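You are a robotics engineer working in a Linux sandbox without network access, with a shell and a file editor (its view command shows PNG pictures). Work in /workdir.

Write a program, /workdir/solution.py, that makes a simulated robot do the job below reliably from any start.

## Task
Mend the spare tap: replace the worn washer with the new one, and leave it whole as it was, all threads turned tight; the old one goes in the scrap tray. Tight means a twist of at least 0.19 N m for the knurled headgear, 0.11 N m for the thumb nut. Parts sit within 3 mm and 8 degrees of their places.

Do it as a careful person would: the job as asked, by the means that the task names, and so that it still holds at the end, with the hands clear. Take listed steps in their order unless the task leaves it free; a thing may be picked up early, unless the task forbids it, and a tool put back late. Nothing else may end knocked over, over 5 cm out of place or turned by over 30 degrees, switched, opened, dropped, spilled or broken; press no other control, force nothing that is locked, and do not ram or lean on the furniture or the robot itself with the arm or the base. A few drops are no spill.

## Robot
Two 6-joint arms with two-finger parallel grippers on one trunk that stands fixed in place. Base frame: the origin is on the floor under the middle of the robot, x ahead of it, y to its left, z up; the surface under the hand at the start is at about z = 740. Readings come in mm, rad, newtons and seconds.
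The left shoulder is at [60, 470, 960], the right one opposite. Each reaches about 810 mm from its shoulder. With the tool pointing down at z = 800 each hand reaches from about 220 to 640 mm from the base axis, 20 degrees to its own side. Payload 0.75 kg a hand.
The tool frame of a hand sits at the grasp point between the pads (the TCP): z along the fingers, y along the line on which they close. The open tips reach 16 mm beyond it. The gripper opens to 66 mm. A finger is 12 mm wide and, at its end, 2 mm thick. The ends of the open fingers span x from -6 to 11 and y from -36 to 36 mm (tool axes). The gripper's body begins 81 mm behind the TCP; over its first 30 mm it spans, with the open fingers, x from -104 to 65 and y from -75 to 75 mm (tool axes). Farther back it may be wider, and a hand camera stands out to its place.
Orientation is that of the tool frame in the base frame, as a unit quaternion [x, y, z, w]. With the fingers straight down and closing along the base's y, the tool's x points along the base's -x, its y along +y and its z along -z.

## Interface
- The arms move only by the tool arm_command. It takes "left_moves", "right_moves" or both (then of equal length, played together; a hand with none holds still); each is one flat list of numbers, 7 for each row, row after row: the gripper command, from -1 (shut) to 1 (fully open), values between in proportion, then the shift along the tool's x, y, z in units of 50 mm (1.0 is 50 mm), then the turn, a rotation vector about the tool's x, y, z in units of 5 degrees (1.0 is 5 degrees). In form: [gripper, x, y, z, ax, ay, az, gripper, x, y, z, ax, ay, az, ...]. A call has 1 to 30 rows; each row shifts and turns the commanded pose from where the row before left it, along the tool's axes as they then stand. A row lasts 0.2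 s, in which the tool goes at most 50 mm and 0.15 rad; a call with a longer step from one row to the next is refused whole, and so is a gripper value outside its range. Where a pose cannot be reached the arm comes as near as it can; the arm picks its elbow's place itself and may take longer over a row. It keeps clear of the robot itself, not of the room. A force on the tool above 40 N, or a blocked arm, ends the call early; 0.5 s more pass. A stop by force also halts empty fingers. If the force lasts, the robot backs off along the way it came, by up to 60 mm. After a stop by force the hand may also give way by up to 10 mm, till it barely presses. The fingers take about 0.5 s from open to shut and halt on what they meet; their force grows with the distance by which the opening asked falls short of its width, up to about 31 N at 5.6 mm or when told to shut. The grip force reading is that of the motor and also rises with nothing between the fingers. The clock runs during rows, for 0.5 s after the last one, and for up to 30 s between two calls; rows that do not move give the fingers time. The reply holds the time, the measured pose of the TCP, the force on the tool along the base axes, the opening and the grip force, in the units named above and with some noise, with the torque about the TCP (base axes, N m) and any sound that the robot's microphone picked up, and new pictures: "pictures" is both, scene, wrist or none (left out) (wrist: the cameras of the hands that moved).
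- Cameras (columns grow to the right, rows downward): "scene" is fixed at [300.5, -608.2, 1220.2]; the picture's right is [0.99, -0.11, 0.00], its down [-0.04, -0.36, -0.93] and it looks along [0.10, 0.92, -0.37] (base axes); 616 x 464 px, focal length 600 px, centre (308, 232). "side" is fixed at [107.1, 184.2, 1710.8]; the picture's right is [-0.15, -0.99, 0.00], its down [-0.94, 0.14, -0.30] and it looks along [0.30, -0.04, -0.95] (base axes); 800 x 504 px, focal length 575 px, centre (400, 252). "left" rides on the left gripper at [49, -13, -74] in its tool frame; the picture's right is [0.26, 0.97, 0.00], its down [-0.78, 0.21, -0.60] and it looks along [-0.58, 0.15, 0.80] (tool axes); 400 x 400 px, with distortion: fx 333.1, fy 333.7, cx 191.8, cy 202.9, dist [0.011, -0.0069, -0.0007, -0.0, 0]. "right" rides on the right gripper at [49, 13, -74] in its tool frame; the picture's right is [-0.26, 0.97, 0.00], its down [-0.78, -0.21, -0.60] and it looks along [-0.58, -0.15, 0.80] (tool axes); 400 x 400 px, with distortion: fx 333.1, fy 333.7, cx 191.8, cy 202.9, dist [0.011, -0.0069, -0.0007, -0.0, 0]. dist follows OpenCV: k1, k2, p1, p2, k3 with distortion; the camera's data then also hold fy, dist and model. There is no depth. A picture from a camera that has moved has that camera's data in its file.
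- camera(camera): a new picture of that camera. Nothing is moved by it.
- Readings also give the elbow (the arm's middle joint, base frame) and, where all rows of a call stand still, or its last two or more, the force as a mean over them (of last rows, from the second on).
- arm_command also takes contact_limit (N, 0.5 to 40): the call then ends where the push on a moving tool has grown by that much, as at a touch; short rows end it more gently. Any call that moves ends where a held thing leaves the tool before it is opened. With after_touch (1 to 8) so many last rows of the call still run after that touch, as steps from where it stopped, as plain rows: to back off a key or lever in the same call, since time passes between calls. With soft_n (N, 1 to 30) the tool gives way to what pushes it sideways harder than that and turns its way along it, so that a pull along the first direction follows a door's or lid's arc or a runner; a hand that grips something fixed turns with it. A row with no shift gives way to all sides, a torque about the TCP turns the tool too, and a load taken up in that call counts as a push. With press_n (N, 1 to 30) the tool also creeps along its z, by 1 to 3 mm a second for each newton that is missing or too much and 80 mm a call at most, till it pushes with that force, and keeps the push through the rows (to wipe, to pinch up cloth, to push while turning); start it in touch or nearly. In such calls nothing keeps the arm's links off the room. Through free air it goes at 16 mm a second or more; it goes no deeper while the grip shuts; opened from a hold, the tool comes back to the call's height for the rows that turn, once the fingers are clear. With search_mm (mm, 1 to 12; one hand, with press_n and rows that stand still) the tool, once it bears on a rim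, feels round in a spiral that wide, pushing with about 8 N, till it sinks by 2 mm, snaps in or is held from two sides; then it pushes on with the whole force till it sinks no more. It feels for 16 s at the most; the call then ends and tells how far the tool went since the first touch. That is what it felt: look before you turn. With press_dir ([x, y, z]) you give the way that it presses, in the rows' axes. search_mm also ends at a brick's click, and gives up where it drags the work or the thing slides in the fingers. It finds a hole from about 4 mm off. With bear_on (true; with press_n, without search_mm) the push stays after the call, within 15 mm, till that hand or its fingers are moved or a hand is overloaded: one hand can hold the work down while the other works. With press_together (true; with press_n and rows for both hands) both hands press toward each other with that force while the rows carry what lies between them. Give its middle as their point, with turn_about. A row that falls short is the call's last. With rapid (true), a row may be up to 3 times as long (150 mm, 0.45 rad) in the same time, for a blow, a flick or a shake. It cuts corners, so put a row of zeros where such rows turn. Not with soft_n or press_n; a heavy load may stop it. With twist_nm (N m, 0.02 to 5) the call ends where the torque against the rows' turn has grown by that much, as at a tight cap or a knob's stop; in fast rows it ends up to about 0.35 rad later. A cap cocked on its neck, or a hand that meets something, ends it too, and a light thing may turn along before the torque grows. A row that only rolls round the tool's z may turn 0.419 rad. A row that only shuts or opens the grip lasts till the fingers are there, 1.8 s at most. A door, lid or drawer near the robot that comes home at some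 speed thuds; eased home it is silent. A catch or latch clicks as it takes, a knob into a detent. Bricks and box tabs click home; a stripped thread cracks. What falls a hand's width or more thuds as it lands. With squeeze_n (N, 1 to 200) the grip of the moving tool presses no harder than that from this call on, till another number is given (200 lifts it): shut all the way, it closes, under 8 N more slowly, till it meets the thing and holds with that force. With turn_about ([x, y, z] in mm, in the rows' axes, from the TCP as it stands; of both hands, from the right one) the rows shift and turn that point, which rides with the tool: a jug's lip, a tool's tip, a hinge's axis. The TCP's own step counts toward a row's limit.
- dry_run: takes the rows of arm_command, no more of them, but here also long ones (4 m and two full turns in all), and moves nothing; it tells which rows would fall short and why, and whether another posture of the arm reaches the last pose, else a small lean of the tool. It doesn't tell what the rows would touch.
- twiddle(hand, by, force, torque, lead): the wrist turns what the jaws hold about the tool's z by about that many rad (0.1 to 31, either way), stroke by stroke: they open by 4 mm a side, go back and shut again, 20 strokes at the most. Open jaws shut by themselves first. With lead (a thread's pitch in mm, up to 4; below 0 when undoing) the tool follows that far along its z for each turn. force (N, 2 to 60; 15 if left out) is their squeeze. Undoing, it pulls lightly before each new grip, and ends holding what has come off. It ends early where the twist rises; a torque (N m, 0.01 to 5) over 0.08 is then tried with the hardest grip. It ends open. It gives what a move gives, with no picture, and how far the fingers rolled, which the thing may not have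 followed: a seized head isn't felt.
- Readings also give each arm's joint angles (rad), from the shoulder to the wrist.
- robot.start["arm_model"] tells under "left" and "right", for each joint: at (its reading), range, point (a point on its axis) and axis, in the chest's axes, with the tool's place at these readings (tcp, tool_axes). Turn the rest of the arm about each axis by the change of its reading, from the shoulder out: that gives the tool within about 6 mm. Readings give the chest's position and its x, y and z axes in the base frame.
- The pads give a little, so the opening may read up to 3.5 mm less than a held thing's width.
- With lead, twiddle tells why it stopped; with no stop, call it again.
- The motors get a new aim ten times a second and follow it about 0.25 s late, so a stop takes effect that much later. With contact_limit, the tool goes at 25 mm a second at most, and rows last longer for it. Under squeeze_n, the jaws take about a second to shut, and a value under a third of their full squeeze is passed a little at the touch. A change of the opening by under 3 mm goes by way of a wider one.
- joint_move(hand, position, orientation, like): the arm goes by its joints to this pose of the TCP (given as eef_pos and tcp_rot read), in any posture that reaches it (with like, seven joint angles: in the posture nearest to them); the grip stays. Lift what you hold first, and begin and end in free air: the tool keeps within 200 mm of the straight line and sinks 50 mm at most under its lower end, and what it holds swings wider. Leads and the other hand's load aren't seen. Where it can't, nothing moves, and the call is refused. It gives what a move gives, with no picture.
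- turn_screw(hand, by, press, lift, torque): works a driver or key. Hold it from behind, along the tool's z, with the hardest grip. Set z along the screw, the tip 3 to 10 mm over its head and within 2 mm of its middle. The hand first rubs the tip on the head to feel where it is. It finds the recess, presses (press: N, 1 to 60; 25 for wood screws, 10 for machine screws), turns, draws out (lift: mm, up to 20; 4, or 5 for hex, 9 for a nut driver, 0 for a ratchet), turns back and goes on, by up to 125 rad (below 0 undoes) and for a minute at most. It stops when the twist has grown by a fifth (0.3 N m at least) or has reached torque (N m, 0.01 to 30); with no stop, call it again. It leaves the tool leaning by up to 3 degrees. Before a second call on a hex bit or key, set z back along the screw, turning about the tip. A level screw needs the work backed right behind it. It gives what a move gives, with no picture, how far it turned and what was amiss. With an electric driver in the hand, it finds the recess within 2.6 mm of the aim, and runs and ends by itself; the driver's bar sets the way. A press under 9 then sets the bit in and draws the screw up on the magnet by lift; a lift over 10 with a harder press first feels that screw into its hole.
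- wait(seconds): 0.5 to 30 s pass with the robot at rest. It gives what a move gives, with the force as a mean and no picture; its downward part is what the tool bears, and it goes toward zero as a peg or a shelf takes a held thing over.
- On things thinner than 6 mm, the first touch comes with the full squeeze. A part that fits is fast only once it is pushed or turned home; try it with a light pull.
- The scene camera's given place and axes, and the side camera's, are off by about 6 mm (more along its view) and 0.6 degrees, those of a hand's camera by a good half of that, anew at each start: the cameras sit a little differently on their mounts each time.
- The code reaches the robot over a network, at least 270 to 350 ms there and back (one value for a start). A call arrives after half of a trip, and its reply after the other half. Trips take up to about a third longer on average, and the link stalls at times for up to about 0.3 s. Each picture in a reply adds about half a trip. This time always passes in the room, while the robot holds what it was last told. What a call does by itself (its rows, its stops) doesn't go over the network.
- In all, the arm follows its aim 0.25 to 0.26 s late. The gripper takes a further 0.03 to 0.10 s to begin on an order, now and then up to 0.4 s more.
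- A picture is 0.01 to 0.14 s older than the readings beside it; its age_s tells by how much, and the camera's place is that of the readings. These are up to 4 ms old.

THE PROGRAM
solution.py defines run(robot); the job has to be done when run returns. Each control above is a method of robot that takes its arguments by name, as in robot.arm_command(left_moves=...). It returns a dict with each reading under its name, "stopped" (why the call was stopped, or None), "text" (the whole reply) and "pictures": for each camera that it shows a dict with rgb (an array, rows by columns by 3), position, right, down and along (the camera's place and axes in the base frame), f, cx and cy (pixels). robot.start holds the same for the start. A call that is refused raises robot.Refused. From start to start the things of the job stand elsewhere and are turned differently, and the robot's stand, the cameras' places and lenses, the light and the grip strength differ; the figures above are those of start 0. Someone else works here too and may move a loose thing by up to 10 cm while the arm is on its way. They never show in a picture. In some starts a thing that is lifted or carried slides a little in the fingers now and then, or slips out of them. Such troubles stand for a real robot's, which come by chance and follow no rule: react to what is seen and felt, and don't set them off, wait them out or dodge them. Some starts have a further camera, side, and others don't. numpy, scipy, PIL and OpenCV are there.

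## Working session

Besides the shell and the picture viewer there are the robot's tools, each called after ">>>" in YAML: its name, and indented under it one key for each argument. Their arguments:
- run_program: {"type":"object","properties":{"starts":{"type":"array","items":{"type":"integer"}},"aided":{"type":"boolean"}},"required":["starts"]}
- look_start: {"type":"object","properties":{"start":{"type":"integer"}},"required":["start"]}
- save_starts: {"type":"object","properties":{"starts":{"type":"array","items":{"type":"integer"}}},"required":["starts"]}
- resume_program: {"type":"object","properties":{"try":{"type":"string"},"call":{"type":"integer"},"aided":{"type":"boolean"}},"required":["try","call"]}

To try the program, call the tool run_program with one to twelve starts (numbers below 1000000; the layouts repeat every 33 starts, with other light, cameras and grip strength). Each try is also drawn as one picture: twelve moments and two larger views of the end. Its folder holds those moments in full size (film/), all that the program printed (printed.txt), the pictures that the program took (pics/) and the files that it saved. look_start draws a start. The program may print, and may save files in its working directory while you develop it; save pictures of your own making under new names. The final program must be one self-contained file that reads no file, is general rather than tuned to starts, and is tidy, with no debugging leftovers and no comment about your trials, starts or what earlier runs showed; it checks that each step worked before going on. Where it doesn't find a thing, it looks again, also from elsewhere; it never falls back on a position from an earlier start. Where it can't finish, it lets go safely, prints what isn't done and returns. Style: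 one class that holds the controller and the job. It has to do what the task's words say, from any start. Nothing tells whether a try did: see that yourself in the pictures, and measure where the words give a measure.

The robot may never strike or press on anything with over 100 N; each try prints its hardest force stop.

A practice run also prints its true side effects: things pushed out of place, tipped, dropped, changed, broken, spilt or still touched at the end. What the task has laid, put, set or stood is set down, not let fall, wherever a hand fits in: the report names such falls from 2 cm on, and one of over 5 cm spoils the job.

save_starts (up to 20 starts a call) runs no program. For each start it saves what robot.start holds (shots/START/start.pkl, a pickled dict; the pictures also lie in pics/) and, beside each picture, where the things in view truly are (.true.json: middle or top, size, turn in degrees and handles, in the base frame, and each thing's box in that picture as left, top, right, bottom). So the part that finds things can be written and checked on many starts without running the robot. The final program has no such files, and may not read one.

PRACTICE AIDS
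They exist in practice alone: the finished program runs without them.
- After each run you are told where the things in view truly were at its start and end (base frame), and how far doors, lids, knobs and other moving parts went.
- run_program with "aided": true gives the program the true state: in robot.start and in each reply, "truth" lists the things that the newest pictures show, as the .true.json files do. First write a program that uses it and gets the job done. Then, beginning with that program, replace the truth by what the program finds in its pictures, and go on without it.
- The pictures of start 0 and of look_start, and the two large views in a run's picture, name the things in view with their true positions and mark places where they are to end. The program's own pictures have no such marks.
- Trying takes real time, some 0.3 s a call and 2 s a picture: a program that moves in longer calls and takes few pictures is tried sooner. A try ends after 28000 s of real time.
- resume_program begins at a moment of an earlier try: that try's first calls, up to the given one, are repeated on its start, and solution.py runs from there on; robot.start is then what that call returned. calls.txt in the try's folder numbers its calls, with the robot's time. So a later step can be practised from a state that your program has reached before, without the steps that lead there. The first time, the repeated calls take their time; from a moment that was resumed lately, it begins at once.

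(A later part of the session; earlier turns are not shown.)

```bash
cd /workdir; cat dev/job.py
```

```text
from see import *


def hand_points(opening):
    """Points on the open fingers, the gripper's body, its camera and the wrist, in the tool's frame."""
    fingers = [block((-2 - 0.34 * back, 9 + 0.24 * back), np.outer((-1, 1), (opening / 2, opening / 2 + 3 + 0.42 * back)).ravel(),
                     (FINGERTIP - back,)) for back in range(0, 91, 10)]
    body = block(np.linspace(-104, 65, 12), np.linspace(-75, 75, 11), (-81, -111))
    wrist = block(np.linspace(-50, 50, 5), np.linspace(-50, 50, 5), (-135, -160, -185, -210))
    return np.vstack(fingers + [body, wrist, block((40, 60, 80), (-35, -13, 10), (-68,))])


def looking_at(grasp):
    return grasp @ frame([15, 0, -65])


class TapMender:
    def __init__(self, robot):
        self.robot = robot
        self.arms = {side: self.read_arm(side, model) for side, model in robot.start["arm_model"].items()}
        self.arm = self.arms["left"]
        self.take_in(robot.start)
        for arm in self.arms.values():
            arm.aim = arm.joints.copy()
        self.tap_guess, self.camera_mount, self.wood = np.eye(4), np.eye(4), WOOD
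        self.tap_sights, self.finger_sights = [], []
        self.mounted = ["worn washer", "headgear", "bell", "handle", "nut"]
        self.places, self.stood, self.upset = {}, {}, set()
        self.cluttered, self.false_leads, self.tried_grasps, self.tried_places = [], [], [], []
        self.held, self.in_hand, self.held_width = None, None, 0.0
        self.handle_yaw = 0.0
        self.cells = block(np.arange(100, 800, 5.0), np.arange(-400, 550, 5.0), (BENCH,)).reshape(190, 140, 3)
        self.bare, self.papered = np.zeros((2, 190, 140), bool)

    # ---- kinematics

    def read_arm(self, side, model):
        chest = frame(self.robot.start["chest position"], square(self.robot.start["chest axes"]))
        axes = np.array(model["axis"])[MOVING] @ chest[:3, :3].T
        return SimpleNamespace(
            side=side, at=np.array(model["at"])[MOVING], limits=np.array(model["range"])[MOVING],
            points=carry(chest, np.array(model["point"])[MOVING]), axes=unit(axes),
            tool=chest @ frame(model["tcp"], square(model["tool_axes"])), grip=1.0, stick=STICK.copy(), errors=np.zeros(15))

    def forward(self, joints, arm=None):
        """The tool's pose and Jacobian at these joint angles."""
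        arm = arm or self.arm
        pose, axes, points = np.eye(4), [], []
        for axis, point, angle in zip(arm.axes, arm.points, joints - arm.at):
            axes.append(pose[:3, :3] @ axis)
            points.append(carry(pose, point))
            spin = turn(axis * angle)
            pose = pose @ frame(point - spin @ point, spin)
        pose = pose @ arm.tool
        return pose, np.vstack([np.cross(axes, pose[:3, 3] - points).T, np.transpose(axes)])

    def inverse(self, pose, seed, arm=None):
        joints = np.array(seed, float)
        for _ in range(50):
            reached, jacobian = self.forward(joints, arm)
            step = np.linalg.lstsq(jacobian, gap(pose, reached), rcond=None)[0]
            joints += step * min(1, 0.3 / (abs(step).max() + 1e-12))
            if abs(step).max() < 1e-6:
                joints[5] = wrap(joints[5])
                return joints
        return None

    def true_tool(self, joints, errors):
        """errors: five joint offsets, the bench's height, the camera's mount (six), the tap's x, y and yaw."""
        return raised(self.forward(joints + np.r_[0, errors[:5]])[0], errors[5])

    def tool(self):
        return self.true_tool(self.arm.joints, self.arm.errors)

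    def tap(self, errors=None):
        errors = self.arm.errors if errors is None else errors
        return nudged(self.tap_guess, np.r_[errors[12:14], 0, 0, 0, errors[14]])

    def on_axis(self, height):
        return self.tap()[:3, 3] + UP * height

    def ground(self, point):
        """The height of what things rest on at a point: the tap's base plate, or else the bench."""
        x, y, _ = carry(np.linalg.inv(self.tap()), point)
        return BENCH + 5 * (-30 < x < 95 and abs(y) < 45)

    def bearing(self, point):
        return np.arctan2(*(point - self.arm.points[1])[1::-1])

    def outward(self, pose, distance):
        return frame(turn(UP * self.bearing(pose[:3, 3])) @ [distance, 0, 0]) @ pose

    def joints_for(self, pose):
        """The joint readings that put the tool at a pose, or None if it is out of reach."""
        arm = self.arm
        offsets, bearing = np.r_[0, arm.errors[:5]], self.bearing(pose[:3, 3])
        seed = np.r_[-bearing, 0.5, 1.3, 0, 1.3, wrap(yaw_of(pose) - bearing)]
        joints = self.inverse(raised(pose, -arm.errors[5]), seed)
        if joints is None:
            return None
        joints -= offsets
        return joints if ((joints > arm.limits[:, 0] + 0.03) & (joints < arm.limits[:, 1] - 0.03)).all() else None

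    # ---- motion

    def call(self, name, **arguments):
        try:
            reply = getattr(self.robot, name)(**arguments)
        except self.robot.Refused as refusal:
            self.arm.aim = self.arm.joints + SAG
            raise Setback(f"the robot refused an order ({refusal})") from None
        if "left_eef_pos" in reply:
            self.take_in(reply)
        return reply

    def take_in(self, reply):
        self.now = reply
        for side, arm in self.arms.items():
            pose = frame(reply[side + "_eef_pos"], Rotation.from_quat(reply[side + "_tcp_rot"]).as_matrix())
            read = np.array(reply[side + "_joint angles"])[MOVING]
            solved = self.inverse(pose, read, arm)
            arm.joints = read if solved is None or abs(solved - read).max() > 0.02 else solved
            arm.width, arm.torque = reply[side + "_width"], reply[side + "_torque"][2]

    def rows_to(self, aim, speed=240, stride=0.14):
        """Rows that lead the commanded pose along a straight line to that of these joint angles."""
        start = self.arm.aim
        first, last = self.forward(start)[0], self.forward(aim)[0]
        way = last[:3, 3] - first[:3, 3]
        count = int(np.ceil(max(np.linalg.norm(way) / (speed * 0.2), abs(aim - start).sum() / stride, 1e-6)))
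        rows, here = [], first
        for share in np.arange(1, count + 1) / count:
            there = frame(first[:3, 3] + way * share, self.forward(start + (aim - start) * share)[0][:3, :3])
            step = np.linalg.inv(here) @ there
            rows.append(np.r_[self.arm.grip, step[:3, 3] / 50, np.degrees(turn_of(step[:3, :3])) / 5])
            here = there
        self.arm.aim = aim
        return rows

    def can_reach(self, grasp):
        """Whether a dry run gets to a grasp, by way of the pose from which the part is looked at."""
        goals, aim = [self.joints_for(pose) for pose in (looking_at(grasp), grasp)], self.arm.aim
        if any(goal is None for goal in goals):
            return False
        rows = [row for goal in goals for row in self.rows_to(goal + SAG, 600, 0.6)]
        self.arm.aim = aim
        reply = self.call("dry_run", **{self.arm.side + "_moves": np.ravel(rows).tolist()})
        return "hand would fall short" not in reply["text"]

    def still(self, count):
        return [np.r_[self.arm.grip, np.zeros(6)]] * count

    def play(self, rows, **options):
        """Runs rows; False if they were cut short."""
        arm = self.arm
        for first in range(0, len(rows), 30):
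            reply = self.call("arm_command", **{arm.side + "_moves": np.ravel(rows[first:first + 30]).tolist()}, **options)
            cut = bool(reply["stopped"]) or any("out of reach" in key for key in reply)
            if cut:
                arm.aim = arm.joints + SAG
            if self.held and arm.width < self.held_width - 4:
                name, self.held, self.held_width = self.held, self.held if arm.width > 3 else None, arm.width
                raise Setback(f"the {name} slipped in the fingers")
            if cut:
                return False
        return True

    def drive(self, joints, speed=240, free=True):
        """Pushes each joint through its friction to its goal and then takes the push off, so that it stays there.
        In free air, what is left of the way tells where the motors really aim, and how much friction they have.
        Where a touch is expected, returns False if the arm was stopped."""
        arm = self.arm
        change = joints - arm.joints
        way = np.clip(change / 0.001, -1, 1)
        push = way * arm.stick * np.where(abs(change) > 0.02, SLIDE / STICK, 1)
        rows = self.rows_to(arm.joints + SAG + push) + self.rows_to(joints + SAG + push, speed)
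        done = self.play(rows + self.still(2) + self.rows_to(joints + SAG))
        if free and not done:
            raise Setback("the arm was stopped on its way")
        if free:
            left, band = joints - arm.joints, STICK + 0.01
            arm.aim = arm.aim - 0.3 * left.clip(-0.01, 0.01) - 0.8 * (left - left.clip(-band, band))
            arm.stick = np.clip(arm.stick + 0.1 * left.clip(-0.01, 0.01) * way, 0.6 * STICK, 1.5 * STICK)
        return done

    def move(self, pose, speed=240, free=True):
        joints = self.joints_for(pose)
        if joints is None:
            raise Setback("a place is out of reach")
        return self.drive(joints, speed, free)

    def miss(self, pose):
        """How far the foot of what is held (or else the fingertips) is from where a tool pose wants it."""
        point = frame(self.in_hand[:3, 3] if self.held else UP * 10)
        return gap(pose @ point, self.tool() @ point)

    def trim(self, pose, free=True):
        """Makes a small move with the shoulder and the wrist alone, at the price of a slight lean."""
        miss, tool = self.miss(pose), self.tool()
        if lean_of(tool) > 0.6:
            return self.move(pose, 30, free)
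        lever = tool[:3, :3] @ (self.in_hand[:3, 3] if self.held else UP * 10)
        jacobian = self.forward(self.arm.joints + np.r_[0, self.arm.errors[:5]])[1]
        jacobian[:3] += np.cross(jacobian[3:].T, lever).T
        change = np.zeros(6)
        change[FINE] = np.linalg.solve(jacobian[[0, 1, 2, 5]][:, FINE], miss[[0, 1, 2, 5]] * [1, 1, abs(miss[2]) > 0.8, 1])
        return self.drive(self.arm.joints + change, 30, free)

    def settle(self, pose, across=0.6, along=1.5, tries=5):
        for _ in range(tries):
            miss = self.miss(pose)
            if np.linalg.norm(miss[:3]) > 8.5 or np.hypot(*miss[3:5]) > 0.022:
                self.move(pose, 100)
            elif np.hypot(*miss[:2]) > across or abs(miss[2]) > along or abs(miss[5]) > 0.025:
                self.trim(pose)
            else:
                return

    def sink(self, pose):
        """Goes down towards a pose in short steps, until something holds the hand up; returns the height that is left."""
        for height in np.arange(0, -self.miss(pose)[2], 3.5)[::-1]:
            step = raised(pose, height)
            for lag in (1.5, 2.5, 2.5, 2.5):
                if self.miss(step)[2] < -lag and not self.trim(step, free=False):
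                    return -self.miss(pose)[2]
            if self.miss(step)[2] < -2.5:
                break
        return -self.miss(pose)[2]

    def clear_height(self):
        """The height of the TCP at which the fingers and their load pass over the tap and the loose parts."""
        top = max([85] + [PARTS[name].seat + height_of(name) for name in self.mounted])
        return top + (22 if self.held else 12) + max(FINGERTIP, np.linalg.norm(self.in_hand[:3, 3]) if self.held else 0)

    def move_above(self, pose, height, speed=240):
        """Goes to a height over a pose, a little nearer to the shoulder if the arm is too short for that."""
        poses = [self.outward(at_height(pose, height), -inward) for inward in range(0, 31, 10)]
        self.move(next((near for near in poses if self.joints_for(near) is not None), poses[0]), speed)

    def travel(self, pose):
        """Goes up, across and down to a pose."""
        here, height = self.tool(), max(self.clear_height(), pose[2, 3] - BENCH)
        if apart(here[:3, 3], pose[:3, 3]) > 12 or abs(gap(pose, here)[3:]).max() > 0.2:
            if here[2, 3] < BENCH + self.clear_height() - 4:
                self.move_above(here, self.clear_height())
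            if pose[2, 3] < BENCH + height - 1:
                self.move_above(pose, height)
        self.move(pose)

        self.arm.grip = float(np.clip(2 * opening / OPEN - 1, -1, 1))
        if opening:
            self.held = None
        self.play(self.still(2))

    def roll(self, angle, step=0.41, **options):
        """Rolls the tool about its own axis, anticlockwise from above; False if it was stopped."""
        count = int(abs(angle) / step) + 1
        self.arm.aim = self.arm.aim + np.r_[np.zeros(5), angle]
        return self.play([np.r_[self.arm.grip, np.zeros(5), -np.degrees(angle / count) / 5]] * count + self.still(1), **options)

    # ---- looking

    def look(self):
        arm = self.arm
        view = make_view(self.call("camera", camera=arm.side)["pictures"][arm.side])
        view.joints, view.width = arm.joints.copy(), arm.width
        view.mount = np.linalg.inv(self.forward(view.joints)[0]) @ view.given
        return self.placed(view)

    def placed(self, view):
        """Sets a view's colours and camera pose by the newest calibration."""
        view.smooth = balanced(view.raw, self.wood)
        view.maps = colour_maps(view)
        view.camera = nudged(view.mount, self.arm.errors[6:12])
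        view.pose = self.true_tool(view.joints, self.arm.errors) @ view.camera
        view.blocked = finger_depths(view, view.camera, view.width)
        return view

    def look_at_load(self):
        """Takes a picture, sees in it whether the held part has slid down in the fingers, and masks that part.
        A part that was picked up fallen is masked whichever way it points."""
        view, shape = self.look(), SHAPES[self.held]
        if lean_of(self.in_hand) > 0.7:
            middle = height_of(self.held) / 2
            shape = [(None, ball(np.hypot(radius_of(self.held), middle) + 5) + UP * middle)]
        else:
            narrowed = self.held_width < PARTS[self.held].width - 4
            poses = [self.in_hand @ frame(-UP * slide) for slide in range(70 if narrowed else 24)]
            scores = [likeness(view, np.linalg.inv(pose) @ view.camera, shape) for pose in poses]
            if max(scores) > max(0.45 if narrowed else 0.6, scores[0] + 0.17):
                self.in_hand = poses[np.argmax(scores)]
        screen(view, shape, self.tool() @ self.in_hand)
        return view

    def grip_is_deep(self):
        size = PARTS[self.held]
        return self.held_width > size.width - 4 and self.in_hand[2, 3] < size.hold + 9

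    def sweep(self, reach, height, bearings):
        """Tool poses that look down on the bench from a given distance and bearings from the shoulder."""
        for bearing in bearings:
< truncated lines 303-698 >
...nd(self, place, yaw):
        self.stood[self.held] = place
        self.travel(self.carrying(place + UP * 35, yaw))
        self.let_down(place, yaw)

    def look_past(self, place, yaw):
        """A picture, past the held part and on its way, of the place where it is to stand."""
        pose = self.gripping(self.held, place, yaw, self.wanted_lean(self.held))
        asides = [at_height(pose @ frame([45, side, -140]), max(self.clear_height(), 170)) for side in (-80, 50)]
        here = self.tool()[:3, 3]
        self.travel(min(asides, key=lambda aside: (self.joints_for(aside) is None, apart(aside[:3, 3], here))))
        view = self.look_at_load()
        screen(view, self.tap_shape(), self.tap())
        return view

    def stand_on_bench(self):
        for _ in range(5):
            place, yaw = self.free_place(self.held)
            view = self.look_past(place, yaw)
            pixels = project(view, self.cells[apart(self.cells, place) < radius_of(self.held) + 10])
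            pixels = pixels[inside(view, pixels) & np.isinf(sample(view.blocked, pixels, 0))]
            if (sample(view.maps["wood"], pixels) < 0.3).sum() < 8:
                return self.stand(place, yaw)
            self.cluttered.append(place)
        raise Setback("there is no room on the bench")

    def stand_on(self, base, level):
        """Stands the held part on the middle of a loose thing, after a look at whether that is still there."""
        place = self.places[base][:3, 3] + UP * level
        choices = [(cost, self.carrying(place, yaw)) for cost, yaw in self.rolls(place)]
        yaw = yaw_of(self.roomiest(choices, self.heights(base), PARTS[self.held].opening)[1])
        if not self.stayed(base, self.look_past(place, yaw)):
            raise Setback(f"the {base} is not where it was seen")
        self.stand(self.places[base][:3, 3] + UP * level, yaw)

    def set_aside(self):
        """The flat handle goes on top of the nut, where the fingers can reach down past it."""
        if self.held != "handle":
            self.stand_on_bench()
        elif "nut" in self.places and np.linalg.norm(self.places["nut"][:3, 3] - self.stood["nut"]) < 11:
            self.stand_on("nut", height_of("nut"))
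        else:
            self.stand_on_bench()
            self.fetch("nut")
            self.stand_on_bench()
            raise Setback("the nut had left its place")

    def scrap(self):
        """Stands the worn washer in the scrap tray and sees that it is there."""
        if "tray" not in self.places:
            self.search("tray")
        if lean_of(self.in_hand) < self.wanted_lean("worn washer") - 0.25:
            self.stand_on_bench()
            raise Setback("the worn washer needs a grip that reaches farther")
        self.stand_on("tray", 4)
        middle = self.places["tray"][:3, 3]
        above = self.gripping("worn washer", middle, self.bearing(middle), self.wanted_lean("worn washer"))
        self.travel(at_height(above @ frame([25, 0, -120]), 175))
        view = self.look()
        tray = draw(view, np.linalg.inv(self.places["tray"]) @ view.pose, SHAPES["tray"])[0] >= 0
        if view.maps["green"][tray].sum() < 100:
            del self.places["worn washer"]
            raise Setback("the worn washer is not in the tray")

    # ---- work on the tap

    def facing(self, roll=0.0):
        return self.bearing(self.tap()[:3, 3]) + roll

    def inspect(self, name):
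        """Looks at a part on the tap from above; returns its sighting."""
        size, shape = PARTS[name], SHAPES["spindle" if name == "headgear" else name]
        self.travel(downward(self.on_axis(self.clear_height()), self.facing(-0.5)) @ frame([12, 0, 0]))
        view = self.look()
        self.recentre(view)
        if "washer" in name:
            seat = self.on_axis(size.seat)
            hole = project(view, seat + lathe((3, 0)))
            return SimpleNamespace(pose=upright(seat), score=sample(view.maps[shape[0][0]], hole).mean(), rise=0)
        doubt = np.r_[0.4, 0.4, 4, 1e-5, 1e-5, 0.15 if name == "handle" else 1e-5]
        starts = [upright(self.on_axis(size.seat + rise), yaw_of(rest)) for rise in (0, 6, 12) for rest in rests(name)[0]]
        start = max(starts, key=lambda pose: likeness(view, np.linalg.inv(pose) @ view.pose, shape))
        seen = fit_shape(view, shape, start, doubt, view.pose, (8, 4, 2))
        seen.rise = seen.pose[2, 3] - BENCH - size.seat
        return seen

    def square_yaw(self):
        """The turn of the spindle's square on the tap, from three sides."""
        scores = 0
        for roll in (-1.1, -0.5, 0.1):
            self.travel(downward(self.on_axis(168), self.facing(roll)))
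            scores += square_scores(self.look(), self.on_axis(PARTS["headgear"].seat))
        return SQUARE_TURNS[scores.argmax()]

    def reach_for(self, name, foot, yaw):
        """Comes down on a part of the tap with open fingers."""
        grasp = self.gripping(name, self.on_axis(foot), yaw, self.wanted_lean(name))
        self.set_grip(PARTS[name].opening)
        self.travel(at_height(grasp, self.clear_height()))
        self.settle(raised(grasp, 25), 1.2, 3, 3)
        self.move(grasp, 80)
        self.settle(grasp, 0.8, 1.5, 4)

    def roll_back(self, name, roll):
        """Lets go of a threaded part and rolls the wrist to an angle, with the fingers around it."""
        self.set_grip(PARTS[name].opening)
        tool = self.tool()
        if apart(tool[:3, 3], self.on_axis(0)) > 4.5:
            self.settle(downward(self.on_axis(tool[2, 3] - BENCH), yaw_of(tool)), 2, 3, 3)
        self.roll(roll - self.arm.joints[5])

    def regrip(self, name, foot, roll):
        self.roll_back(name, roll)
        grasp = self.gripping(name, self.on_axis(foot), self.facing(roll))
        self.settle(downward(grasp[:3, 3], yaw_of(self.tool())), 1.0, 1.8, 3)
        self.close_on(name, upright(self.on_axis(foot), yaw_of(self.tool())))

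    def comes_up(self):
        """Pulls lightly; True if the held part follows."""
        before = self.tool()
        for height in (7.5, 9.5, 11.5):
            self.trim(raised(before, height), free=False)
            if self.tool()[2, 3] > before[2, 3] + 3.5:
                return True
        self.drive(self.arm.joints.copy(), free=False)
        return False

    def unscrew(self, name, rise):
        size, thread = PARTS[name], PARTS[name].thread
        self.reach_for(name, size.seat + rise, self.facing(-STROKE / 2))
        for _ in range(2 * int(thread.length / thread.pitch * 2 * np.pi / STROKE) + 4):
            self.regrip(name, size.seat + min(rise, thread.length), -STROKE / 2)
            if rise >= thread.length and self.comes_up():
                return
            self.roll(STROKE)
            rise += thread.pitch * STROKE / (2 * np.pi)
        raise Setback(f"the {name} does not come undone")

    def take_from_tap(self, name):
        size, seen = PARTS[name], self.inspect(name)
        if seen.score < 0.3:
            raise Setback(f"the {name} is not seen on the tap")
        if size.thread:
            self.unscrew(name, seen.rise if seen.rise > 1.5 else 0)
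        else:
            yaw = self.facing()
            if name == "handle":
                self.handle_yaw = yaw_of(seen.pose)
                yaw += wrap(self.handle_yaw - yaw, np.pi / 2)
            self.reach_for(name, size.seat, yaw)
            self.close_on(name, upright(self.on_axis(size.seat), yaw_of(seen.pose)))
        self.draw_out()
        self.mounted.remove(name)

    def draw_out(self):
        """Lifts the held part straight up until it is free of the tap."""
        yaw, foot = yaw_of(self.tool()), (self.tool() @ self.in_hand)[2, 3] - BENCH
        top = PARTS[self.held].entry + 10
        for height in np.linspace(foot, top, int(max(top - foot, 0) / 14) + 2)[1:]:
            pose = self.carrying(self.on_axis(height), yaw)
            self.move(pose, 50)
            if np.hypot(*self.miss(pose)[:2]) > 2:
                self.trim(pose)
            if self.miss(pose)[2] > 12:
                raise Setback(f"the {self.held} sticks")

    def goes_on(self, yaw, offset):
        """Lowers the held part on to the tap; True if it gets down to its seat, or catches on its thread."""
        size = PARTS[self.held]
        end = size.seat + (size.thread.length if size.thread else 0)
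        self.settle(self.carrying(self.on_axis(size.entry + 7) + offset, yaw), across=1)
        if self.sink(self.carrying(self.on_axis(end - 5) + offset, yaw)) > 12:
            return False
        if size.thread:
            self.roll(-STROKE / 2 - self.arm.joints[5], twist_nm=0.15)
        return not (size.thread and self.comes_up())

    def offer(self, name):
        """Brings the held part on to the tap, trying places around the middle if it does not go on at once."""
        yaw = self.facing({"nut": STROKE / 2, "headgear": STROKE / 2 - 0.8}.get(name, 0))
        if name in ("handle", "headgear"):
            yaw += wrap(self.handle_yaw - yaw_of(self.carrying(np.zeros(3), yaw) @ self.in_hand), np.pi / 2)
        self.travel(self.carrying(self.on_axis(PARTS[name].entry + 22), yaw))
        self.recentre(self.look_at_load())
        if not self.grip_is_deep():
            raise Setback(f"the {name} has slid too far in the fingers")
        for offset in ((0, 0), (1.2, 0), (-1.2, 0), (0, 1), (0, -1), (2.4, 0), (-2.4, 0)):
            if self.goes_on(yaw, turn(UP * yaw) @ np.r_[offset, 0]):
                return
            self.draw_out()
            self.roll(wrap(yaw - self.facing()) - self.arm.joints[5])
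        raise Setback(f"the {name} does not go on")

    def tighten(self, name):
        """Turns on in small steps until the twist, less the wrist's own friction, is well above what is asked."""
        size = PARTS[name]
        self.roll_back(name, 1.5)
        idle = []
        for _ in range(4):
            self.roll(-0.05)
            idle.append(self.arm.torque)
        self.regrip(name, size.seat, self.arm.joints[5] - 0.05)
        start, twists = self.tool()[:3, 3], [0]
        for _ in range(14):
            self.roll(-0.06)
            twists.append(self.arm.torque - np.mean(idle[1:]))
            if min(twists[-2:]) > 1.6 * size.thread.tight or apart(self.tool()[:3, 3], start) > 2:
                break
        return np.convolve(twists, [0.5, 0.5]).max() > 1.2 * size.thread.tight

    def screw_home(self, name, rise):
        """Long quick strokes at first; towards the end slow ones, each short enough for one call with its twist stop."""
        size, thread = PARTS[name], PARTS[name].thread
        for _ in range(int(thread.length / thread.pitch * 2 * np.pi / STROKE) + 10):
            stroke, step = (STROKE, 0.41) if rise > 1.5 * thread.pitch else (3.4, 0.12)
            self.regrip(name, size.seat + max(rise, 0), stroke / 2)
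            free = self.roll(-stroke, step, twist_nm=0.15) and apart(self.tool()[:3, 3], self.on_axis(0)) < 5
            rise -= thread.pitch * (stroke / 2 - self.arm.joints[5]) / (2 * np.pi)
            if (not free or rise < -thread.pitch) and self.tighten(name):
                return
        raise Setback(f"the {name} does not come tight")

    def put_on(self, name):
        size = PARTS[name]
        if self.held:
            self.set_aside()
        if name in self.mounted:
            self.take_off(name)
        if name == "handle":
            self.handle_yaw = self.square_yaw()
        self.fetch(name)
        if not self.grip_is_deep() or lean_of(self.in_hand) > (0.6 if "washer" in name else 0.1):
            raise Setback(f"the {name} needs a better grip")
        self.offer(name)
        self.mounted.append(name)
        if size.thread:
            self.screw_home(name, size.thread.length - 0.8 * size.thread.pitch)
        self.set_grip(size.width + 7 if "washer" in name else size.opening)
        self.move(raised(self.tool(), 20), 60)
        seen = self.inspect(name)
        if seen.score < 0.3 or abs(seen.rise) > 4:
            raise Setback(f"the {name} is not seated")

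    def take_off(self, name):
        if name in self.mounted:
            self.take_from_tap(name)
        elif not self.held:
            self.fetch(name)
        if name == "worn washer":
            self.scrap()
        else:
            self.set_aside()

    # ---- the job

    def back_off(self):
        """Lets go of what is part of the tap, and lifts the hand clear."""
        if self.held and self.held not in self.mounted:
            self.look_at_load()
        elif self.arm.grip == -1:
            self.set_grip(PARTS[self.held].opening if self.held else 50)
        self.move_above(self.tool(), max(self.clear_height(), self.tool()[2, 3] - BENCH), 80)

    def recover(self, name):
        """Gets the hand clear after a setback, and looks whether a part that has left the fingers is on the tap."""
        self.upset.add(name)
        self.back_off()
        if name and not self.held and name not in self.places:
            self.mounted = [other for other in self.mounted if other != name] + [name]
            if self.inspect(name).score < 0.3:
                self.mounted.remove(name)

    def persist(self, step, name=None):
        """Tries a step again and again; a loose part that keeps giving trouble is searched for anew."""
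        self.false_leads, self.tried_grasps, self.tried_places = [], [], []
        for attempt in range(14):
            try:
                if attempt:
                    self.recover(name)
                if attempt % 4 == 3 and name in self.places:
                    self.false_leads.append(self.places.pop(name)[:3, 3])
                return step(name) if name else step()
            except (Setback, ValueError, cv2.error) as trouble:
                print(f"Setback: {trouble}.")
        raise Setback("a step keeps failing")

    def empty_hand(self):
        self.back_off()
        if self.held:
            self.stand(*self.free_place(self.held))

    def withdraw(self):
        """Sets down what may still be in the hand, and takes the open hand away."""
        try:
            self.persist(self.empty_hand)
            self.set_grip(OPEN)
            self.travel(downward(self.arm.points[1] + [290, -150, 100], 0))
        except Setback as trouble:
            print(f"The hand stays where it is because {trouble}.")

    def mend(self):
        steps = [("finding the tap", self.get_bearings, None)]
        steps += [(f"taking off the {name}", self.take_off, name) for name in reversed(self.mounted)]
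        steps += [(f"fitting the {name}", self.put_on, name) for name in ["new washer"] + self.mounted[1:]]
        try:
            while steps:
                self.persist(*steps[0][1:])
                steps.pop(0)
            print("The tap is mended.")
        except Setback as trouble:
            print(f"Stopped because {trouble}. Not done: {', '.join(step[0] for step in steps)}.")
        self.withdraw()


def run(robot):
    TapMender(robot).mend()
```

```bash
cd /workdir; sed -n 300,702p dev/job.py
```

```text
    def sweep(self, reach, height, bearings):
        """Tool poses that look down on the bench from a given distance and bearings from the shoulder."""
        for bearing in bearings:
            out, slope = np.array([np.cos(bearing), np.sin(bearing), 0]), 0.21
            along, right = out * np.sin(slope) - UP * np.cos(slope), np.cross(UP, out)
            camera = frame(self.arm.points[1] + reach * out, np.c_[right, np.cross(along, right), along])
            yield at_height(camera, height) @ np.linalg.inv(self.camera_mount)

    def pictures(self, poses):
        for pose in poses:
            if self.joints_for(pose) is not None:
                self.travel(pose)
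                yield self.look_at_load() if self.held else self.look()

    def spot(self, view, name, false_leads=()):
        """The best sighting, in one picture, of a loose thing on the bench or on the tap's base plate."""
        screen(view, self.tap_shape()[2:], self.tap())
        for other, pose in self.places.items():
            may_hold_it = other == "tray" and name != "bell"
            if other != name and not may_hold_it and likeness(view, np.linalg.inv(pose) @ view.pose, SHAPES[other]) > 0.6:
                screen(view, SHAPES[other], pose)
        sightings = [seen for poses in rests(name, name in self.upset) for seen in locate(view, name, poses)]
        if name in self.places:
            sightings.append(refit(view, name, self.places[name], 1.5, (10, 6, 3, 2)))
        for seen in sightings:
            points = carry(seen.pose, points_of(name))
            towards = view.pose[:3, 3] - points.mean(0)
            seen.pose = frame(towards / towards[2] * max(self.ground(points.mean(0)) - points[:, 2].min(), 0)) @ seen.pose
            seen.score -= (0.12 if name == "bell" else 0.05) * lying(seen.pose)
            seen.score -= 0.2 * sum(apart(seen.pose[:3, 3], lead) < 25 for lead in false_leads)
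        sightings = [seen for seen in sightings if self.on_bench(name, seen.pose[:3, 3])]
        return max(sightings + [NOTHING], key=lambda seen: seen.score)

    def search(self, name):
        """Looks over the whole bench, and closely around the tap, for a loose thing."""
        best, above = NOTHING, self.on_axis(max(self.clear_height(), 175))
        rounds = [self.sweep(*sweep, self.facing(np.array([0, 0.28, -0.28, -0.56, 0.56]))) for sweep in SWEEPS]
        rounds.insert(1, [downward(above, self.facing(roll)) @ frame([65, 0, 0]) for roll in (-2.3, -0.75, 0.75, 2.3)])
        self.places.pop(name, None)
        for poses, enough in zip(rounds, (0.72, 0.72, 0.62, 0.45)):
            for view in self.pictures(poses):
                self.chart(view)
                best = max(best, self.spot(view, name, self.false_leads), key=lambda sighting: sighting.score)
                if best.score > 0.8:
                    break
            if best.score > enough:
                self.places[name] = best.pose
                return
            self.upset.add(name)
        raise Setback(f"the {name} is nowhere to be seen")

    def stayed(self, name, view):
        """Brings the place of a loose thing up to date from a picture; True if it is about where it was."""
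        seen = self.spot(view, name)
        change = gap(seen.pose, self.places[name])
        spin = wrap(change[5], 2 * np.pi if lying(seen.pose) else np.pi / 2) * shows_turn(name, seen.pose)
        near = abs(change[:3]).max() < 10 and abs(spin) < 0.3 and abs(seen.pose[2, 2] - self.places[name][2, 2]) < 0.1
        if seen.score < (0.45 if near else 0.6):
            self.false_leads.append(self.places[name][:3, 3])
            self.search(name)
            return False
        self.places[name] = seen.pose
        return near

    def tap_shape(self):
        stack = [(None, points + UP * PARTS[name].seat) for name in self.mounted for _, points in SHAPES[name]]
        return SHAPES["body"] + stack

    def recentre(self, view):
        """Shifts the tap to where a picture from close by shows it."""
        camera, fingertips = np.linalg.inv(self.tap()) @ view.pose, np.linalg.inv(view.camera) @ frame(UP * 25)
        fit = fit_pose(view, camera, np.r_[3, 3, 3, 0.004, 0.004, 0.004], plate_edges, (8, 5, 3, 2))
        if fit and fit.count > 30 and fit.share > 0.9:
            error = gap(self.tap() @ fit.pose @ fingertips, view.pose @ fingertips)[:2]
            self.arm.errors[12:14] -= 0.5 * error.clip(-2, 2)

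    # ---- getting one's bearings

    def calibrate(self):
        """Finds the errors of the joint readings and the camera's mount, and the tap's pose, from all sights so far."""
        doubt = np.r_[np.radians([1, 1, 3.5, 3.5, 3.5]), 8, 4, 4, 4, np.radians([0.3] * 3), 60, 60, 0.3]

        def residuals(x):
            errors = x * doubt
            to_tap = np.linalg.inv(self.tap(errors))
            return np.concatenate(
                [x] + [weight @ gap(to_tap @ self.true_tool(view.joints, errors) @ nudged(view.mount, errors[6:12]), pose)
                       for view, pose, weight in self.tap_sights]
                + [weight @ gap(nudged(view.mount, errors[6:12]), pose) for view, pose, weight in self.finger_sights])
        result = least_squares(residuals, least_squares(residuals, self.arm.errors / doubt, max_nfev=10).x,
                               loss="soft_l1", f_scale=2, max_nfev=20)
        self.arm.errors = result.x * doubt
        return np.sqrt(np.mean(result.fun ** 2))

    def sight_tap(self, view, tap, doubt, reaches):
        """Fits the camera's pose to the base plate of a tap at about this pose."""
        fit = fit_pose(view, np.linalg.inv(tap) @ view.pose, doubt * np.r_[1, 1, 1, 0.004, 0.004, 0.004], plate_edges, reaches)
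        if fit and fit.count > 40 and fit.share > 0.75:
            return (view, *weighed(view, fit, np.r_[0.3, 0.3, 0.3, np.radians([0.06] * 3)]))

    def sight_fingers(self, view):
        reaches = (8, 3, 2) if self.finger_sights else (35, 20, 8, 3, 2)
        fit = fit_pose(view, view.camera, np.r_[4, 4, 4, np.radians([0.3] * 3)], finger_edges, reaches)
        if fit and fit.count > 30 and fit.share > 0.7:
            return (view, *weighed(view, fit, np.r_[0.3, 0.3, 0.3, np.radians([0.5] * 3)]))

    def find_tap(self):
        """Looks over the bench until the tap shows, and calibrates roughly on it; returns the pictures."""
        survey = []
        for reach, height in SWEEPS:
            views = list(self.pictures(self.sweep(reach, height, np.radians([-20, -34, -48, -62, -76]))))
            survey += views
            self.wood = wood_colour(survey)
            for view in map(self.placed, views):
                for seen in locate(view, "tap", rests("tap")[0])[:2]:
                    sight = self.sight_tap(view, seen.pose, 30, (14, 8, 5, 3, 2))
                    if sight and likeness(view, sight[1], SHAPES["tap"]) > 0.55:
                        self.tap_guess = upright(seen.pose[:3, 3], yaw_of(seen.pose))
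                        self.tap_sights.append(sight)
            if self.tap_sights:
                self.calibrate()
                return survey
        raise Setback("the tap is nowhere to be seen")

    def study_tap(self, yaw, back, height):
        """Takes one calibration picture of the tap's base plate and of the fingers."""
        self.travel(self.tap() @ downward(UP * height, np.radians(yaw)) @ frame([back, 0, 0]))
        view = self.look()
        reaches = (20, 10, 5, 3, 2) if len(self.tap_sights) < 5 else (10, 5, 3, 2)
        self.tap_sights += filter(None, [self.sight_tap(view, self.tap(), reaches[0] / 2, reaches)])
        self.finger_sights += filter(None, [self.sight_fingers(view)])
        self.calibrate()
        return view

    def get_bearings(self):
        self.arm = self.arms["right"]
        self.move(downward(self.arm.points[1] + [190, 70, 140], 0.3))
        self.arm = self.arms["left"]
        self.camera_mount = self.look().mount
        self.tap_sights, self.finger_sights, self.arm.errors = [], [], np.zeros(15)
        survey = self.find_tap()
        views = survey + [self.study_tap(*pose) for pose in (
            (-20, 40, 250), (0, 30, 215), (0, 90, 185), (0, 70, 260), (60, 20, 220), (-60, 70, 200), (-120, 20, 220),
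            (-90, 110, 185), (-170, 10, 200), (-45, 0, 195))]
        self.tap_sights = list(filter(None, [self.sight_tap(self.placed(view), self.tap(), 3, (5, 3, 2)) for view in views]))
        if len(self.tap_sights) < 8 or not self.finger_sights or self.calibrate() > 2:
            raise Setback("the pictures of the tap do not agree")
        for view in map(self.placed, survey):
            self.chart(view)
        for name in ("tray", "new washer"):
            best = max((self.spot(view, name) for view in survey), key=lambda sighting: sighting.score)
            if best.score > 0.7:
                self.places[name] = best.pose
            else:
                self.search(name)

    # ---- room on the bench

    def on_map(self, points):
        return (points[:, :2] - self.cells[0, 0, :2]) / 5

    def on_bench(self, name, point):
        """Whether a point is within reach and has bare wood near it: very near for the bell, as the room is grey too."""
        radius, cells = (40, 90) if name == "bell" else (80, 200)
        return apart(point, self.arm.points[1]) < 680 and self.bare[apart(self.cells, point) < radius].sum() > cells

    def chart(self, view):
        """Notes where a picture shows bare wood, and where paper."""
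        pixels = project(view, self.cells)
        seen = inside(view, pixels)
        self.bare |= seen & (sample(view.maps["wood"], pixels) > 0.5) & np.isinf(sample(view.blocked, pixels, 0))
        self.papered |= seen & (sample(view.maps["pale"] * (1 - view.maps["dark"]), pixels) > 0.5)

    def footprint(self, points):
        hull = cv2.convexHull(np.rint(self.on_map(points)).astype(np.int32))
        return cv2.fillConvexPoly(np.zeros(self.bare.shape), hull, 1)

    def heights(self, without, tap=None):
        """A map of how high things may stand: 0 where bare wood was seen, and just beyond the bench's edges."""
        bench = self.footprint(self.cells[ndimage.binary_opening(self.bare, iterations=3)])
        sheet = ndimage.binary_opening(ndimage.binary_closing(self.papered & ~self.bare, iterations=2), iterations=5)
        heights = 50 * np.maximum(bench, sheet) * ~self.bare + np.minimum(14 * ndimage.distance_transform_edt(sheet), 250)
        heights[self.cells[..., 0] < 165] = 150
        for place in self.cluttered[-6:]:
            heights = np.maximum(heights, 50 * (apart(self.cells, place) < 35))
        if without in self.places:
            heights[apart(self.cells, self.places[without][:3, 3]) < radius_of(without) + 12] = 0
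        things = [(SHAPES[name], pose) for name, pose in self.places.items() if name != without]
        things.append((tap or self.tap_shape(), self.tap()))
        pieces = [carry(pose, points) for shape, pose in things for _, points in shape]
        known = np.max([self.footprint(points) * (points[:, 2].max() - BENCH) for points in pieces], axis=0)
        return np.where(known > 0, known, heights)

    def vacant(self, heights):
        return (heights == 0) & self.bare & (self.cells[..., 0] >= 210)

    def roomiest(self, choices, heights, opening, allowed=lambda pose: True):
        """Of some (cost, tool pose) choices, the cheapest, counting against each its lack of room and of reach."""
        points, heights = hand_points(opening), ndimage.maximum_filter(heights, 3)
        ranked = []
        for cost, pose in choices:
            hand = carry(pose, points)
            below = sample(heights, self.on_map(hand), 0)
            depth = (np.where(below > 0, below + 8, -0.06 * points[:, 2]) + BENCH - hand[:, 2]).clip(0)
            ranked.append((cost + 2 * depth.max() + 0.03 * (depth ** 2).sum(), pose))
        best = (np.inf, None)
        for cost, pose in sorted(ranked, key=lambda choice: choice[0]):
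            if cost < best[0] and self.joints_for(pose) is not None:
                above = at_height(pose, self.clear_height())
                cost += min([extra for spare, extra in ((5, 15), (30, 0))
                             if self.joints_for(self.outward(above, spare)) is not None], default=np.inf)
                if cost < best[0] and allowed(pose):
                    best = (cost, pose)
        if best[1] is None:
            raise Setback("a place is out of reach")
        return best

    def rolls(self, point):
        """The yaws that the tool can take at a point, each with its cost."""
        return [(3 * abs(roll), self.bearing(point) + roll) for roll in np.radians(np.arange(-150, 151, 15))]

    def settings(self, place, heights):
        """The tool poses that set the held part down at a place, each with its cost and that of gripping the part again.
        A fallen part that cannot be stood up from its present grip is laid so that the next grip will do."""
        name, rolls = self.held, self.rolls(place)
        later = self.roomiest([(cost, self.gripping(name, place, yaw)) for cost, yaw in rolls], heights, OPEN)[0]
        for cost, yaw in rolls:
            pose = self.carrying(place, yaw)
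            tilt = np.cross(UP, (pose @ self.in_hand)[:3, 2])
            with suppress(Setback):
                if np.linalg.norm(tilt) > 0.5:
                    laid = upright(place, np.arctan2(-tilt[0], tilt[1])) @ resting(name, [0, np.pi / 2, 0])
                    around = carry(laid, lathe(*[(30, z) for z in np.linspace(-15, height_of(name) + 15, 8)]))
                    later = self.roomiest(self.side_grasps(name, laid, STEEPEST), heights, OPEN)[0]
                    later += 1000 * (1 - sample(self.vacant(heights), self.on_map(around), 0).mean())
                yield cost + later, pose

    def free_place(self, name):
        """A bare piece of bench near the tap, with room to grip the held part again, and the tool's yaw to stand it there."""
        heights = self.heights(name)
        room = 5 * ndimage.distance_transform_edt(self.vacant(heights)) - radius_of("handle")
        reach = apart(self.cells, self.arm.points[1])
        costs = 0.2 * apart(self.cells, self.tap()[:3, 3]) + (35 - room).clip(0) + (abs(reach - 385) - 85).clip(0)
        costs += sum(40 * (apart(self.cells, place) < 40) for place in self.tried_places)
        costs[(room < 10) | (reach > 620)] = np.inf
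        options = []
        while len(options) < 20 and np.isfinite(costs.min()):
            cell = np.unravel_index(costs.argmin(), costs.shape)
            place = self.cells[cell]
            with suppress(Setback):
                cost, pose = self.roomiest(self.settings(place, heights), heights, PARTS[name].opening)
                options.append((costs[cell] + cost, pose, place))
            costs[apart(self.cells, place) < 25] = np.inf
        if not options:
            raise Setback("there is no room on the bench")
        _, pose, place = min(options, key=lambda option: option[0])
        self.tried_places.append(place)
        return place, yaw_of(pose)

    # ---- handling

    def gripping(self, name, place, yaw, lean=0.0):
        """The tool pose that grips a part whose foot is at a place, as deep as the fingertips have room."""
        size = PARTS[name]
        lowest = self.ground(place) + FINGERTIP + 1 + 3 * abs(lean)
        if size.thread and name in self.mounted:
            lowest = BENCH + size.thread.lowest
        pads = np.r_[place[:2], max(place[2] + size.hold, lowest) - 10]
        return downward(pads, yaw) @ frame(axes=turn([0, -lean, 0])) @ frame([-size.ahead, 0, -10])

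    def carrying(self, place, yaw):
        """The tool pose that stands the held part at a place, or lays it there if the hand cannot lean far enough."""
        tool = np.linalg.inv(self.in_hand)
        lean = lean_of(tool)
        steepest = np.interp(tool[2, 0] / (np.sin(lean) + 1e-9), (-1, 0, 1), LEANS)
        if lean > steepest:
            tilt = lean - steepest if lean < steepest + 0.4 else max(lean - steepest, np.pi / 2)
            tool = resting(self.held, np.cross(UP, tool[:3, 2]) * tilt / np.sin(lean)) @ tool
        return upright(place, yaw - yaw_of(tool)) @ tool

    def close_on(self, name, pose):
        self.set_grip(0)
        in_hand = np.linalg.inv(self.tool()) @ pose
        by_its_ends = abs(in_hand[1, 2]) > 0.7
        if abs(self.arm.width - (height_of(name) if by_its_ends else PARTS[name].width)) > 4:
            self.set_grip(PARTS[name].opening)
            raise Setback(f"the fingers missed the {name}")
        self.held, self.in_hand, self.held_width = name, in_hand, self.arm.width

    def wanted_lean(self, name):
        """Parts are gripped from straight above, but the worn washer with the tool leaning out if the tray is far off."""
        far = apart(self.places.get("tray", self.tap())[:3, 3], self.arm.points[1]) if name == "worn washer" else 0
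        return np.radians(np.clip((far - 465) / 3.5, 0, 30))

    def top_grasps(self, name, pose):
        """The grasps of a standing part, each with its cost."""
        for cost, yaw in self.rolls(pose[:3, 3]):
            if name == "handle":
                yaw += wrap(yaw_of(pose) - yaw, np.pi / 2)
            for lean in np.radians(np.arange(-20, 51, 10)):
                extra = abs(lean - self.wanted_lean(name)) * (30 if "washer" in name else 330)
                yield cost + extra, self.gripping(name, pose[:3, 3], yaw, lean)

    def side_grasps(self, name, pose, least=-STEEPEST):
        """The grasps across a fallen part; the more they lean towards its top, the better it can be stood up.
        Where there is no room for these, a short part can be taken by its ends."""
        size, ways = PARTS[name], [(0, 0, -1), (10, np.pi, 1)]
        if height_of(name) < size.opening - 15:
            ways += [(120, np.pi / 2, -1), (120, -np.pi / 2, -1)]
        place = carry(pose, UP * size.waist) - UP * (size.hold - 10)
        for cost, angle, sign in ways:
            for lean in np.arange(STEEPEST, least - 0.01, -STEEPEST / 5):
                yield cost + 100 * (STEEPEST - lean), self.gripping(name, place, yaw_of(pose) + angle, sign * lean)

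    def slanted_grasps(self, name, pose):
        """The grasps across a fallen part, also rolled about its axis and off its middle, so as to get past the tap."""
        size = PARTS[name]
        hand, slack = hand_points(size.opening), (size.opening - size.width) / 2 - 3
        hulls = [ConvexHull(carry(self.tap(), points), qhull_options="QJ").equations for _, points in self.tap_shape()[2:]]
        for (cost, level), roll, side in product(self.side_grasps(name, pose), (0, -0.3, 0.3, -0.6, 0.6), (0, -1, 1)):
            grasp = pose @ frame(axes=turn(UP * roll)) @ np.linalg.inv(pose) @ level @ frame([0, side * slack, 0])
            points = carry(grasp, hand)
            lift = max(self.ground(grasp[:3, 3]) - points[:, 2].min(), 0) if roll else 0
            if lift < 4:
                room = min((points @ hull[:, :3].T + hull[:, 3]).max(1).min() for hull in hulls)
                yield cost + 100 * abs(roll) + 45 * abs(side) + 15 * lift + 25 * max(6 - room, 0), raised(grasp, lift)

    def best_grasp(self, name):
        """The best grasp of a loose part; one that was tried before counts for less."""
        if lying(self.places[name]):
            grasps, heights = self.slanted_grasps, self.heights(name, tap=SHAPES["body"][:2])
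        else:
            grasps, heights = self.top_grasps, self.heights(name)
        choices = [(cost + 25 * sum(alike(pose, tried) for tried in self.tried_grasps), pose)
                   for cost, pose in grasps(name, self.places[name])]
        self.tried_grasps.append(self.roomiest(choices, heights, PARTS[name].opening, self.can_reach)[1])
        return self.tried_grasps[-1]

    def approach(self, name):
        """Opens the hand over a loose part, looking for it anew on the way; returns the grasp in the part's frame."""
        self.set_grip(OPEN)
        if name not in self.places:
            self.search(name)
        for _ in range(5):
            expected, grasp = self.places[name], self.best_grasp(name)
            self.travel(looking_at(grasp))
            if self.stayed(name, self.look()):
                change = wrap(yaw_of(self.places[name]) - yaw_of(expected), np.pi / 2) * shows_turn(name, expected)
                self.places[name] = upright(self.places[name][:3, 3], change) @ frame(axes=expected[:3, :3])
                return np.linalg.inv(expected) @ grasp
        raise Setback(f"the {name} is not where it was seen")

    def fetch(self, name):
        """Picks a loose part up; puts it back if it slides in the fingers as it is lifted."""
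        relative = self.approach(name)
        grasp, fallen = self.places[name] @ relative, lying(self.places[name])
        back = -grasp[:3, 2] if fallen else UP
        self.set_grip(PARTS[name].opening)
        self.settle(frame(back * (45 if fallen else height_of(name) + FINGERTIP + 6 - PARTS[name].hold)) @ grasp, 1.5, 3, 3)
        arrived = self.move(grasp, 40, free=False) if fallen else self.move(grasp, 80)
        view = self.look()
        seen = refit(view, name, self.places[name], 1, (12, 6, 3, 2))
        if seen.score < 0.5:
            raise Setback(f"the {name} is not between the fingers")
        if arrived:
            self.settle(seen.pose @ relative, 0.8, 1.5, 4)
        self.close_on(name, seen.pose)
        if fallen:
            aside = carry(self.in_hand, UP * PARTS[name].waist)[1] * (abs(self.in_hand[1, 2]) < 0.7)
            seen.pose = frame(-aside * self.tool()[:3, 1] * [1, 1, 0]) @ seen.pose
        closed = self.look()
        pose = refit(closed, name, seen.pose, 0.5, (5, 3, 2)).pose
        if name == "headgear" and not fallen:
            scores = square_scores(view, seen.pose[:3, 3]) + square_scores(closed, pose[:3, 3])
            pose = upright(pose[:3, 3], SQUARE_TURNS[scores.argmax()])
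        self.in_hand = gripped = np.linalg.inv(self.tool()) @ pose
        with suppress(Setback):
            self.move(frame(back * 25) @ self.tool(), 80)
        if self.held:
            self.look_at_load()
            if fallen or self.held_width > PARTS[name].width - 4 and self.in_hand[2, 3] < gripped[2, 3] + 7:
                del self.places[name]
                return
            self.let_down(pose[:3, 3], yaw_of(self.tool()))
        raise Setback(f"the {name} slipped in the fingers")

    def let_down(self, place, yaw):
        """Lowers the held part until it stands at a place just below it, and lets go of it."""
        name, pose = self.held, self.carrying(place, yaw)
        if self.miss(pose)[2] < -12:
            self.move(raised(pose, 9), 60, free=False)
        if self.sink(raised(pose, -2)) > 20:
            raise Setback(f"something is in the way of the {name}")
        standing = self.tool() @ self.in_hand
        self.places[name] = upright(np.r_[standing[:2, 3], place[2]], yaw_of(standing))
        self.set_grip(PARTS[name].opening)
        self.move(raised(self.tool(), 30), 80)

    def stand(self, place, yaw):
        self.stood[self.held] = place
        self.travel(self.carrying(place + UP * 35, yaw))
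        self.let_down(place, yaw)
```

```bash
cd /workdir; cat tmp/q4.py; cat tmp/q5.py; cat dev/rec.py
```

```text
from crop import *
import multiprocessing as mp, time
cv2.setNumThreads(1)
sets=[]
for n in (1,6,9,20,23):
    run=f'056_start{n}'; k0=after(run,'bell'); sets.append((run,list(range(k0,k0+4))+list(range(sweep0(run),sweep0(run)+10))))
sets+=[('066_start9',[32,33,34,36,37,52,53]),('066_start9',[56,57,58]),('066_start9',[64,65,66,67,68,70,71,91,92,93]),('065_start23',[41])]
H=[p for way in rests('bell',True) for p in way]
def rim(view,pose):
    cam=np.linalg.inv(pose)@view.pose; out=[]
    light=np.log(view.smooth.sum(-1)+30)
    for z,r,sign in ((0,21.5,-1),(40,7,1)):
        facing=sign*unit(cam[:3,3]-UP*z)[2]
        if facing<0.1: out+=[0,0]; continue
        pts=lathe((r,z)); px=project(view,pts,cam); al=np.roll(px,-1,0)-np.roll(px,1,0); n=unit(al[:,::-1]*[-1,1])
        k=view.focal[0]/depth_of(np.zeros(3),cam); sh=np.linspace(-4,4,9)*k; S=np.array(np.meshgrid(sh,sh)).reshape(2,-1).T
        P=px[None]+S[:,None]; w=max(1.0,0.7*k)
        g=np.max([abs(sample(light,P+n*(o+w))-sample(light,P+n*(o-w))) for o in (-w,0,w)],axis=0)
        out+=[facing,ramp(g,0.05,0.3).mean(1).max()]
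    return out
def one(a):
    i,run,k=a
    try: v=load(f'/workdir/runs/{run}/v{k:03d}.pkl')
    except FileNotFoundError: return
    c,t=truth(v,'bell')
    if c is None: return
    p=project(v,c)
    if not ((p>25)&(p<375)).all() or np.isfinite(sample(v.blocked,p[None],0))[0]: return
    R=[]; t0=time.time()
    for h in H:
        st=frame((c-carry(h,UP*20))*[1,1,0])@h; sh=shape_of('bell',st,v); sc,po=slide(v,sh,st)
        R.append([sc,likeness(v,np.linalg.inv(po)@v.pose,sh),*(carry(po,UP*20)-c)[:2],*rim(v,po)])
    s=45*333/depth_of(c,v.pose); M=np.array([[80/s,0,80-p[0]*80/s],[0,80/s,80-p[1]*80/s]])
    return dict(i=i,run=run,k=k,t=t,R=np.array(R),dist=depth_of(c,v.pose),c=c,pose=v.pose,time=time.time()-t0,im=cv2.warpAffine(v.smooth,M,(160,160),flags=cv2.INTER_CUBIC).clip(0,255).astype(np.uint8))
if __name__=='__main__':
    with mp.Pool() as P: D=[d for d in P.map(one,[(i,run,k) for i,(run,ks) in enumerate(sets) for k in ks],1) if d]
    pickle.dump((H,D),open('q4.pkl','wb')); print(len(D),np.mean([d['time'] for d in D]),D[0]['t'])
from crop import *
H,D=pickle.load(open('q4.pkl','rb'))
lab=[f"t{np.degrees(np.arccos(h[2,2])):.0f}a{np.degrees(np.arctan2(h[1,2],h[0,2]))*(abs(h[2,2])<.9):.0f}" for h in H]
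F={'slide':lambda R:R[:,0],'like':lambda R:R[:,1],'like-d':lambda R:R[:,1]-0.01*np.hypot(R[:,2],R[:,3]),
 'like+rim':lambda R:R[:,1]+0.6*(R[:,4]>0)*(R[:,5]-0.6),'like+rim+hole':lambda R:R[:,1]+0.6*(R[:,4]>0)*(R[:,5]-0.6)+0.3*(R[:,6]>0)*(R[:,7]-0.6)}
for i in sorted({d['i'] for d in D}):
    L=[d for d in D if d['i']==i]; print('==',L[0]['run'],'tilt',L[0]['t']['tilt'],'yaw',L[0]['t']['yaw'],[(d['k'],int(d['dist'])) for d in L])
    for n,f in F.items():
        S=np.array([f(d['R']) for d in L]); m=S.mean(0); o=np.argsort(-m)
        print(f'{n:14}',' '.join(f'{lab[j]}:{m[j]:.2f}' for j in o[:4]),' | ',' '.join(lab[j] for j in S.argmax(1)))
ims=[]
for i in sorted({d['i'] for d in D}):
    row=[cv2.putText(d['im'].copy(),f"{i}:{d['k']}",(2,12),0,0.45,(255,255,0),1) for d in D if d['i']==i]; ims+=(row+[row[0]*0]*9)[:9]
tile(ims,9)
from dbg2 import *
import glob
def run(robot):
    n=os.getcwd().split('start')[-1].split('_')[0]; clock=robot.start['clock']
    special={'110':('055_start110/state_33.pkl','nut','take_off'),'103':('055_start103/state_268.pkl','headgear','put_on')}
    if n in special:
        state,name,step=special[n]
        e=Dev(robot,'/workdir/runs/'+state); e.take_in(robot.start); e.arm.aim=e.arm.joints+SAG; e.arm.grip=-1
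        e.places.pop(name,None); e.mounted=[m for m in e.mounted if m!=name]
    else:
        c=[(abs(float(l.split()[1][:-2])-clock),l) for l in open(f'/workdir/runs/056_start{n}/log.txt') if 'MARK dropped' in l]
        w=min(c)[1].split(); name=' '.join(w[4:-1]); e=Dev(robot,f'/workdir/runs/056_start{n}/state_{w[-1]}.pkl'); e.take_in(robot.start)
        step='take_off' if name=='worn washer' else 'put_on'
    e.upset.add(name); e.topic=name; count=[0]; rec=e.recover
    def limited(n):
        count[0]+=1
        if count[0]>4 or e.k>k0+70: raise RuntimeError('enough')
        rec(n)
    e.recover=limited; k0=e.k
    try:
        e.persist(getattr(e,step),name); print('OK')
        if n=='110':
            for f,m in (('take_off','handle'),('put_on','handle'),('put_on','nut')):
                count[0]=0; k0=e.k; e.persist(getattr(e,f),m); print('OK',f,m)
    except (Setback,RuntimeError) as t: print('FAILED',t)
    except Exception: e.say(traceback.format_exc()); print(traceback.format_exc()[-500:])
    print('calls',e.n,'looks',e.k)
```

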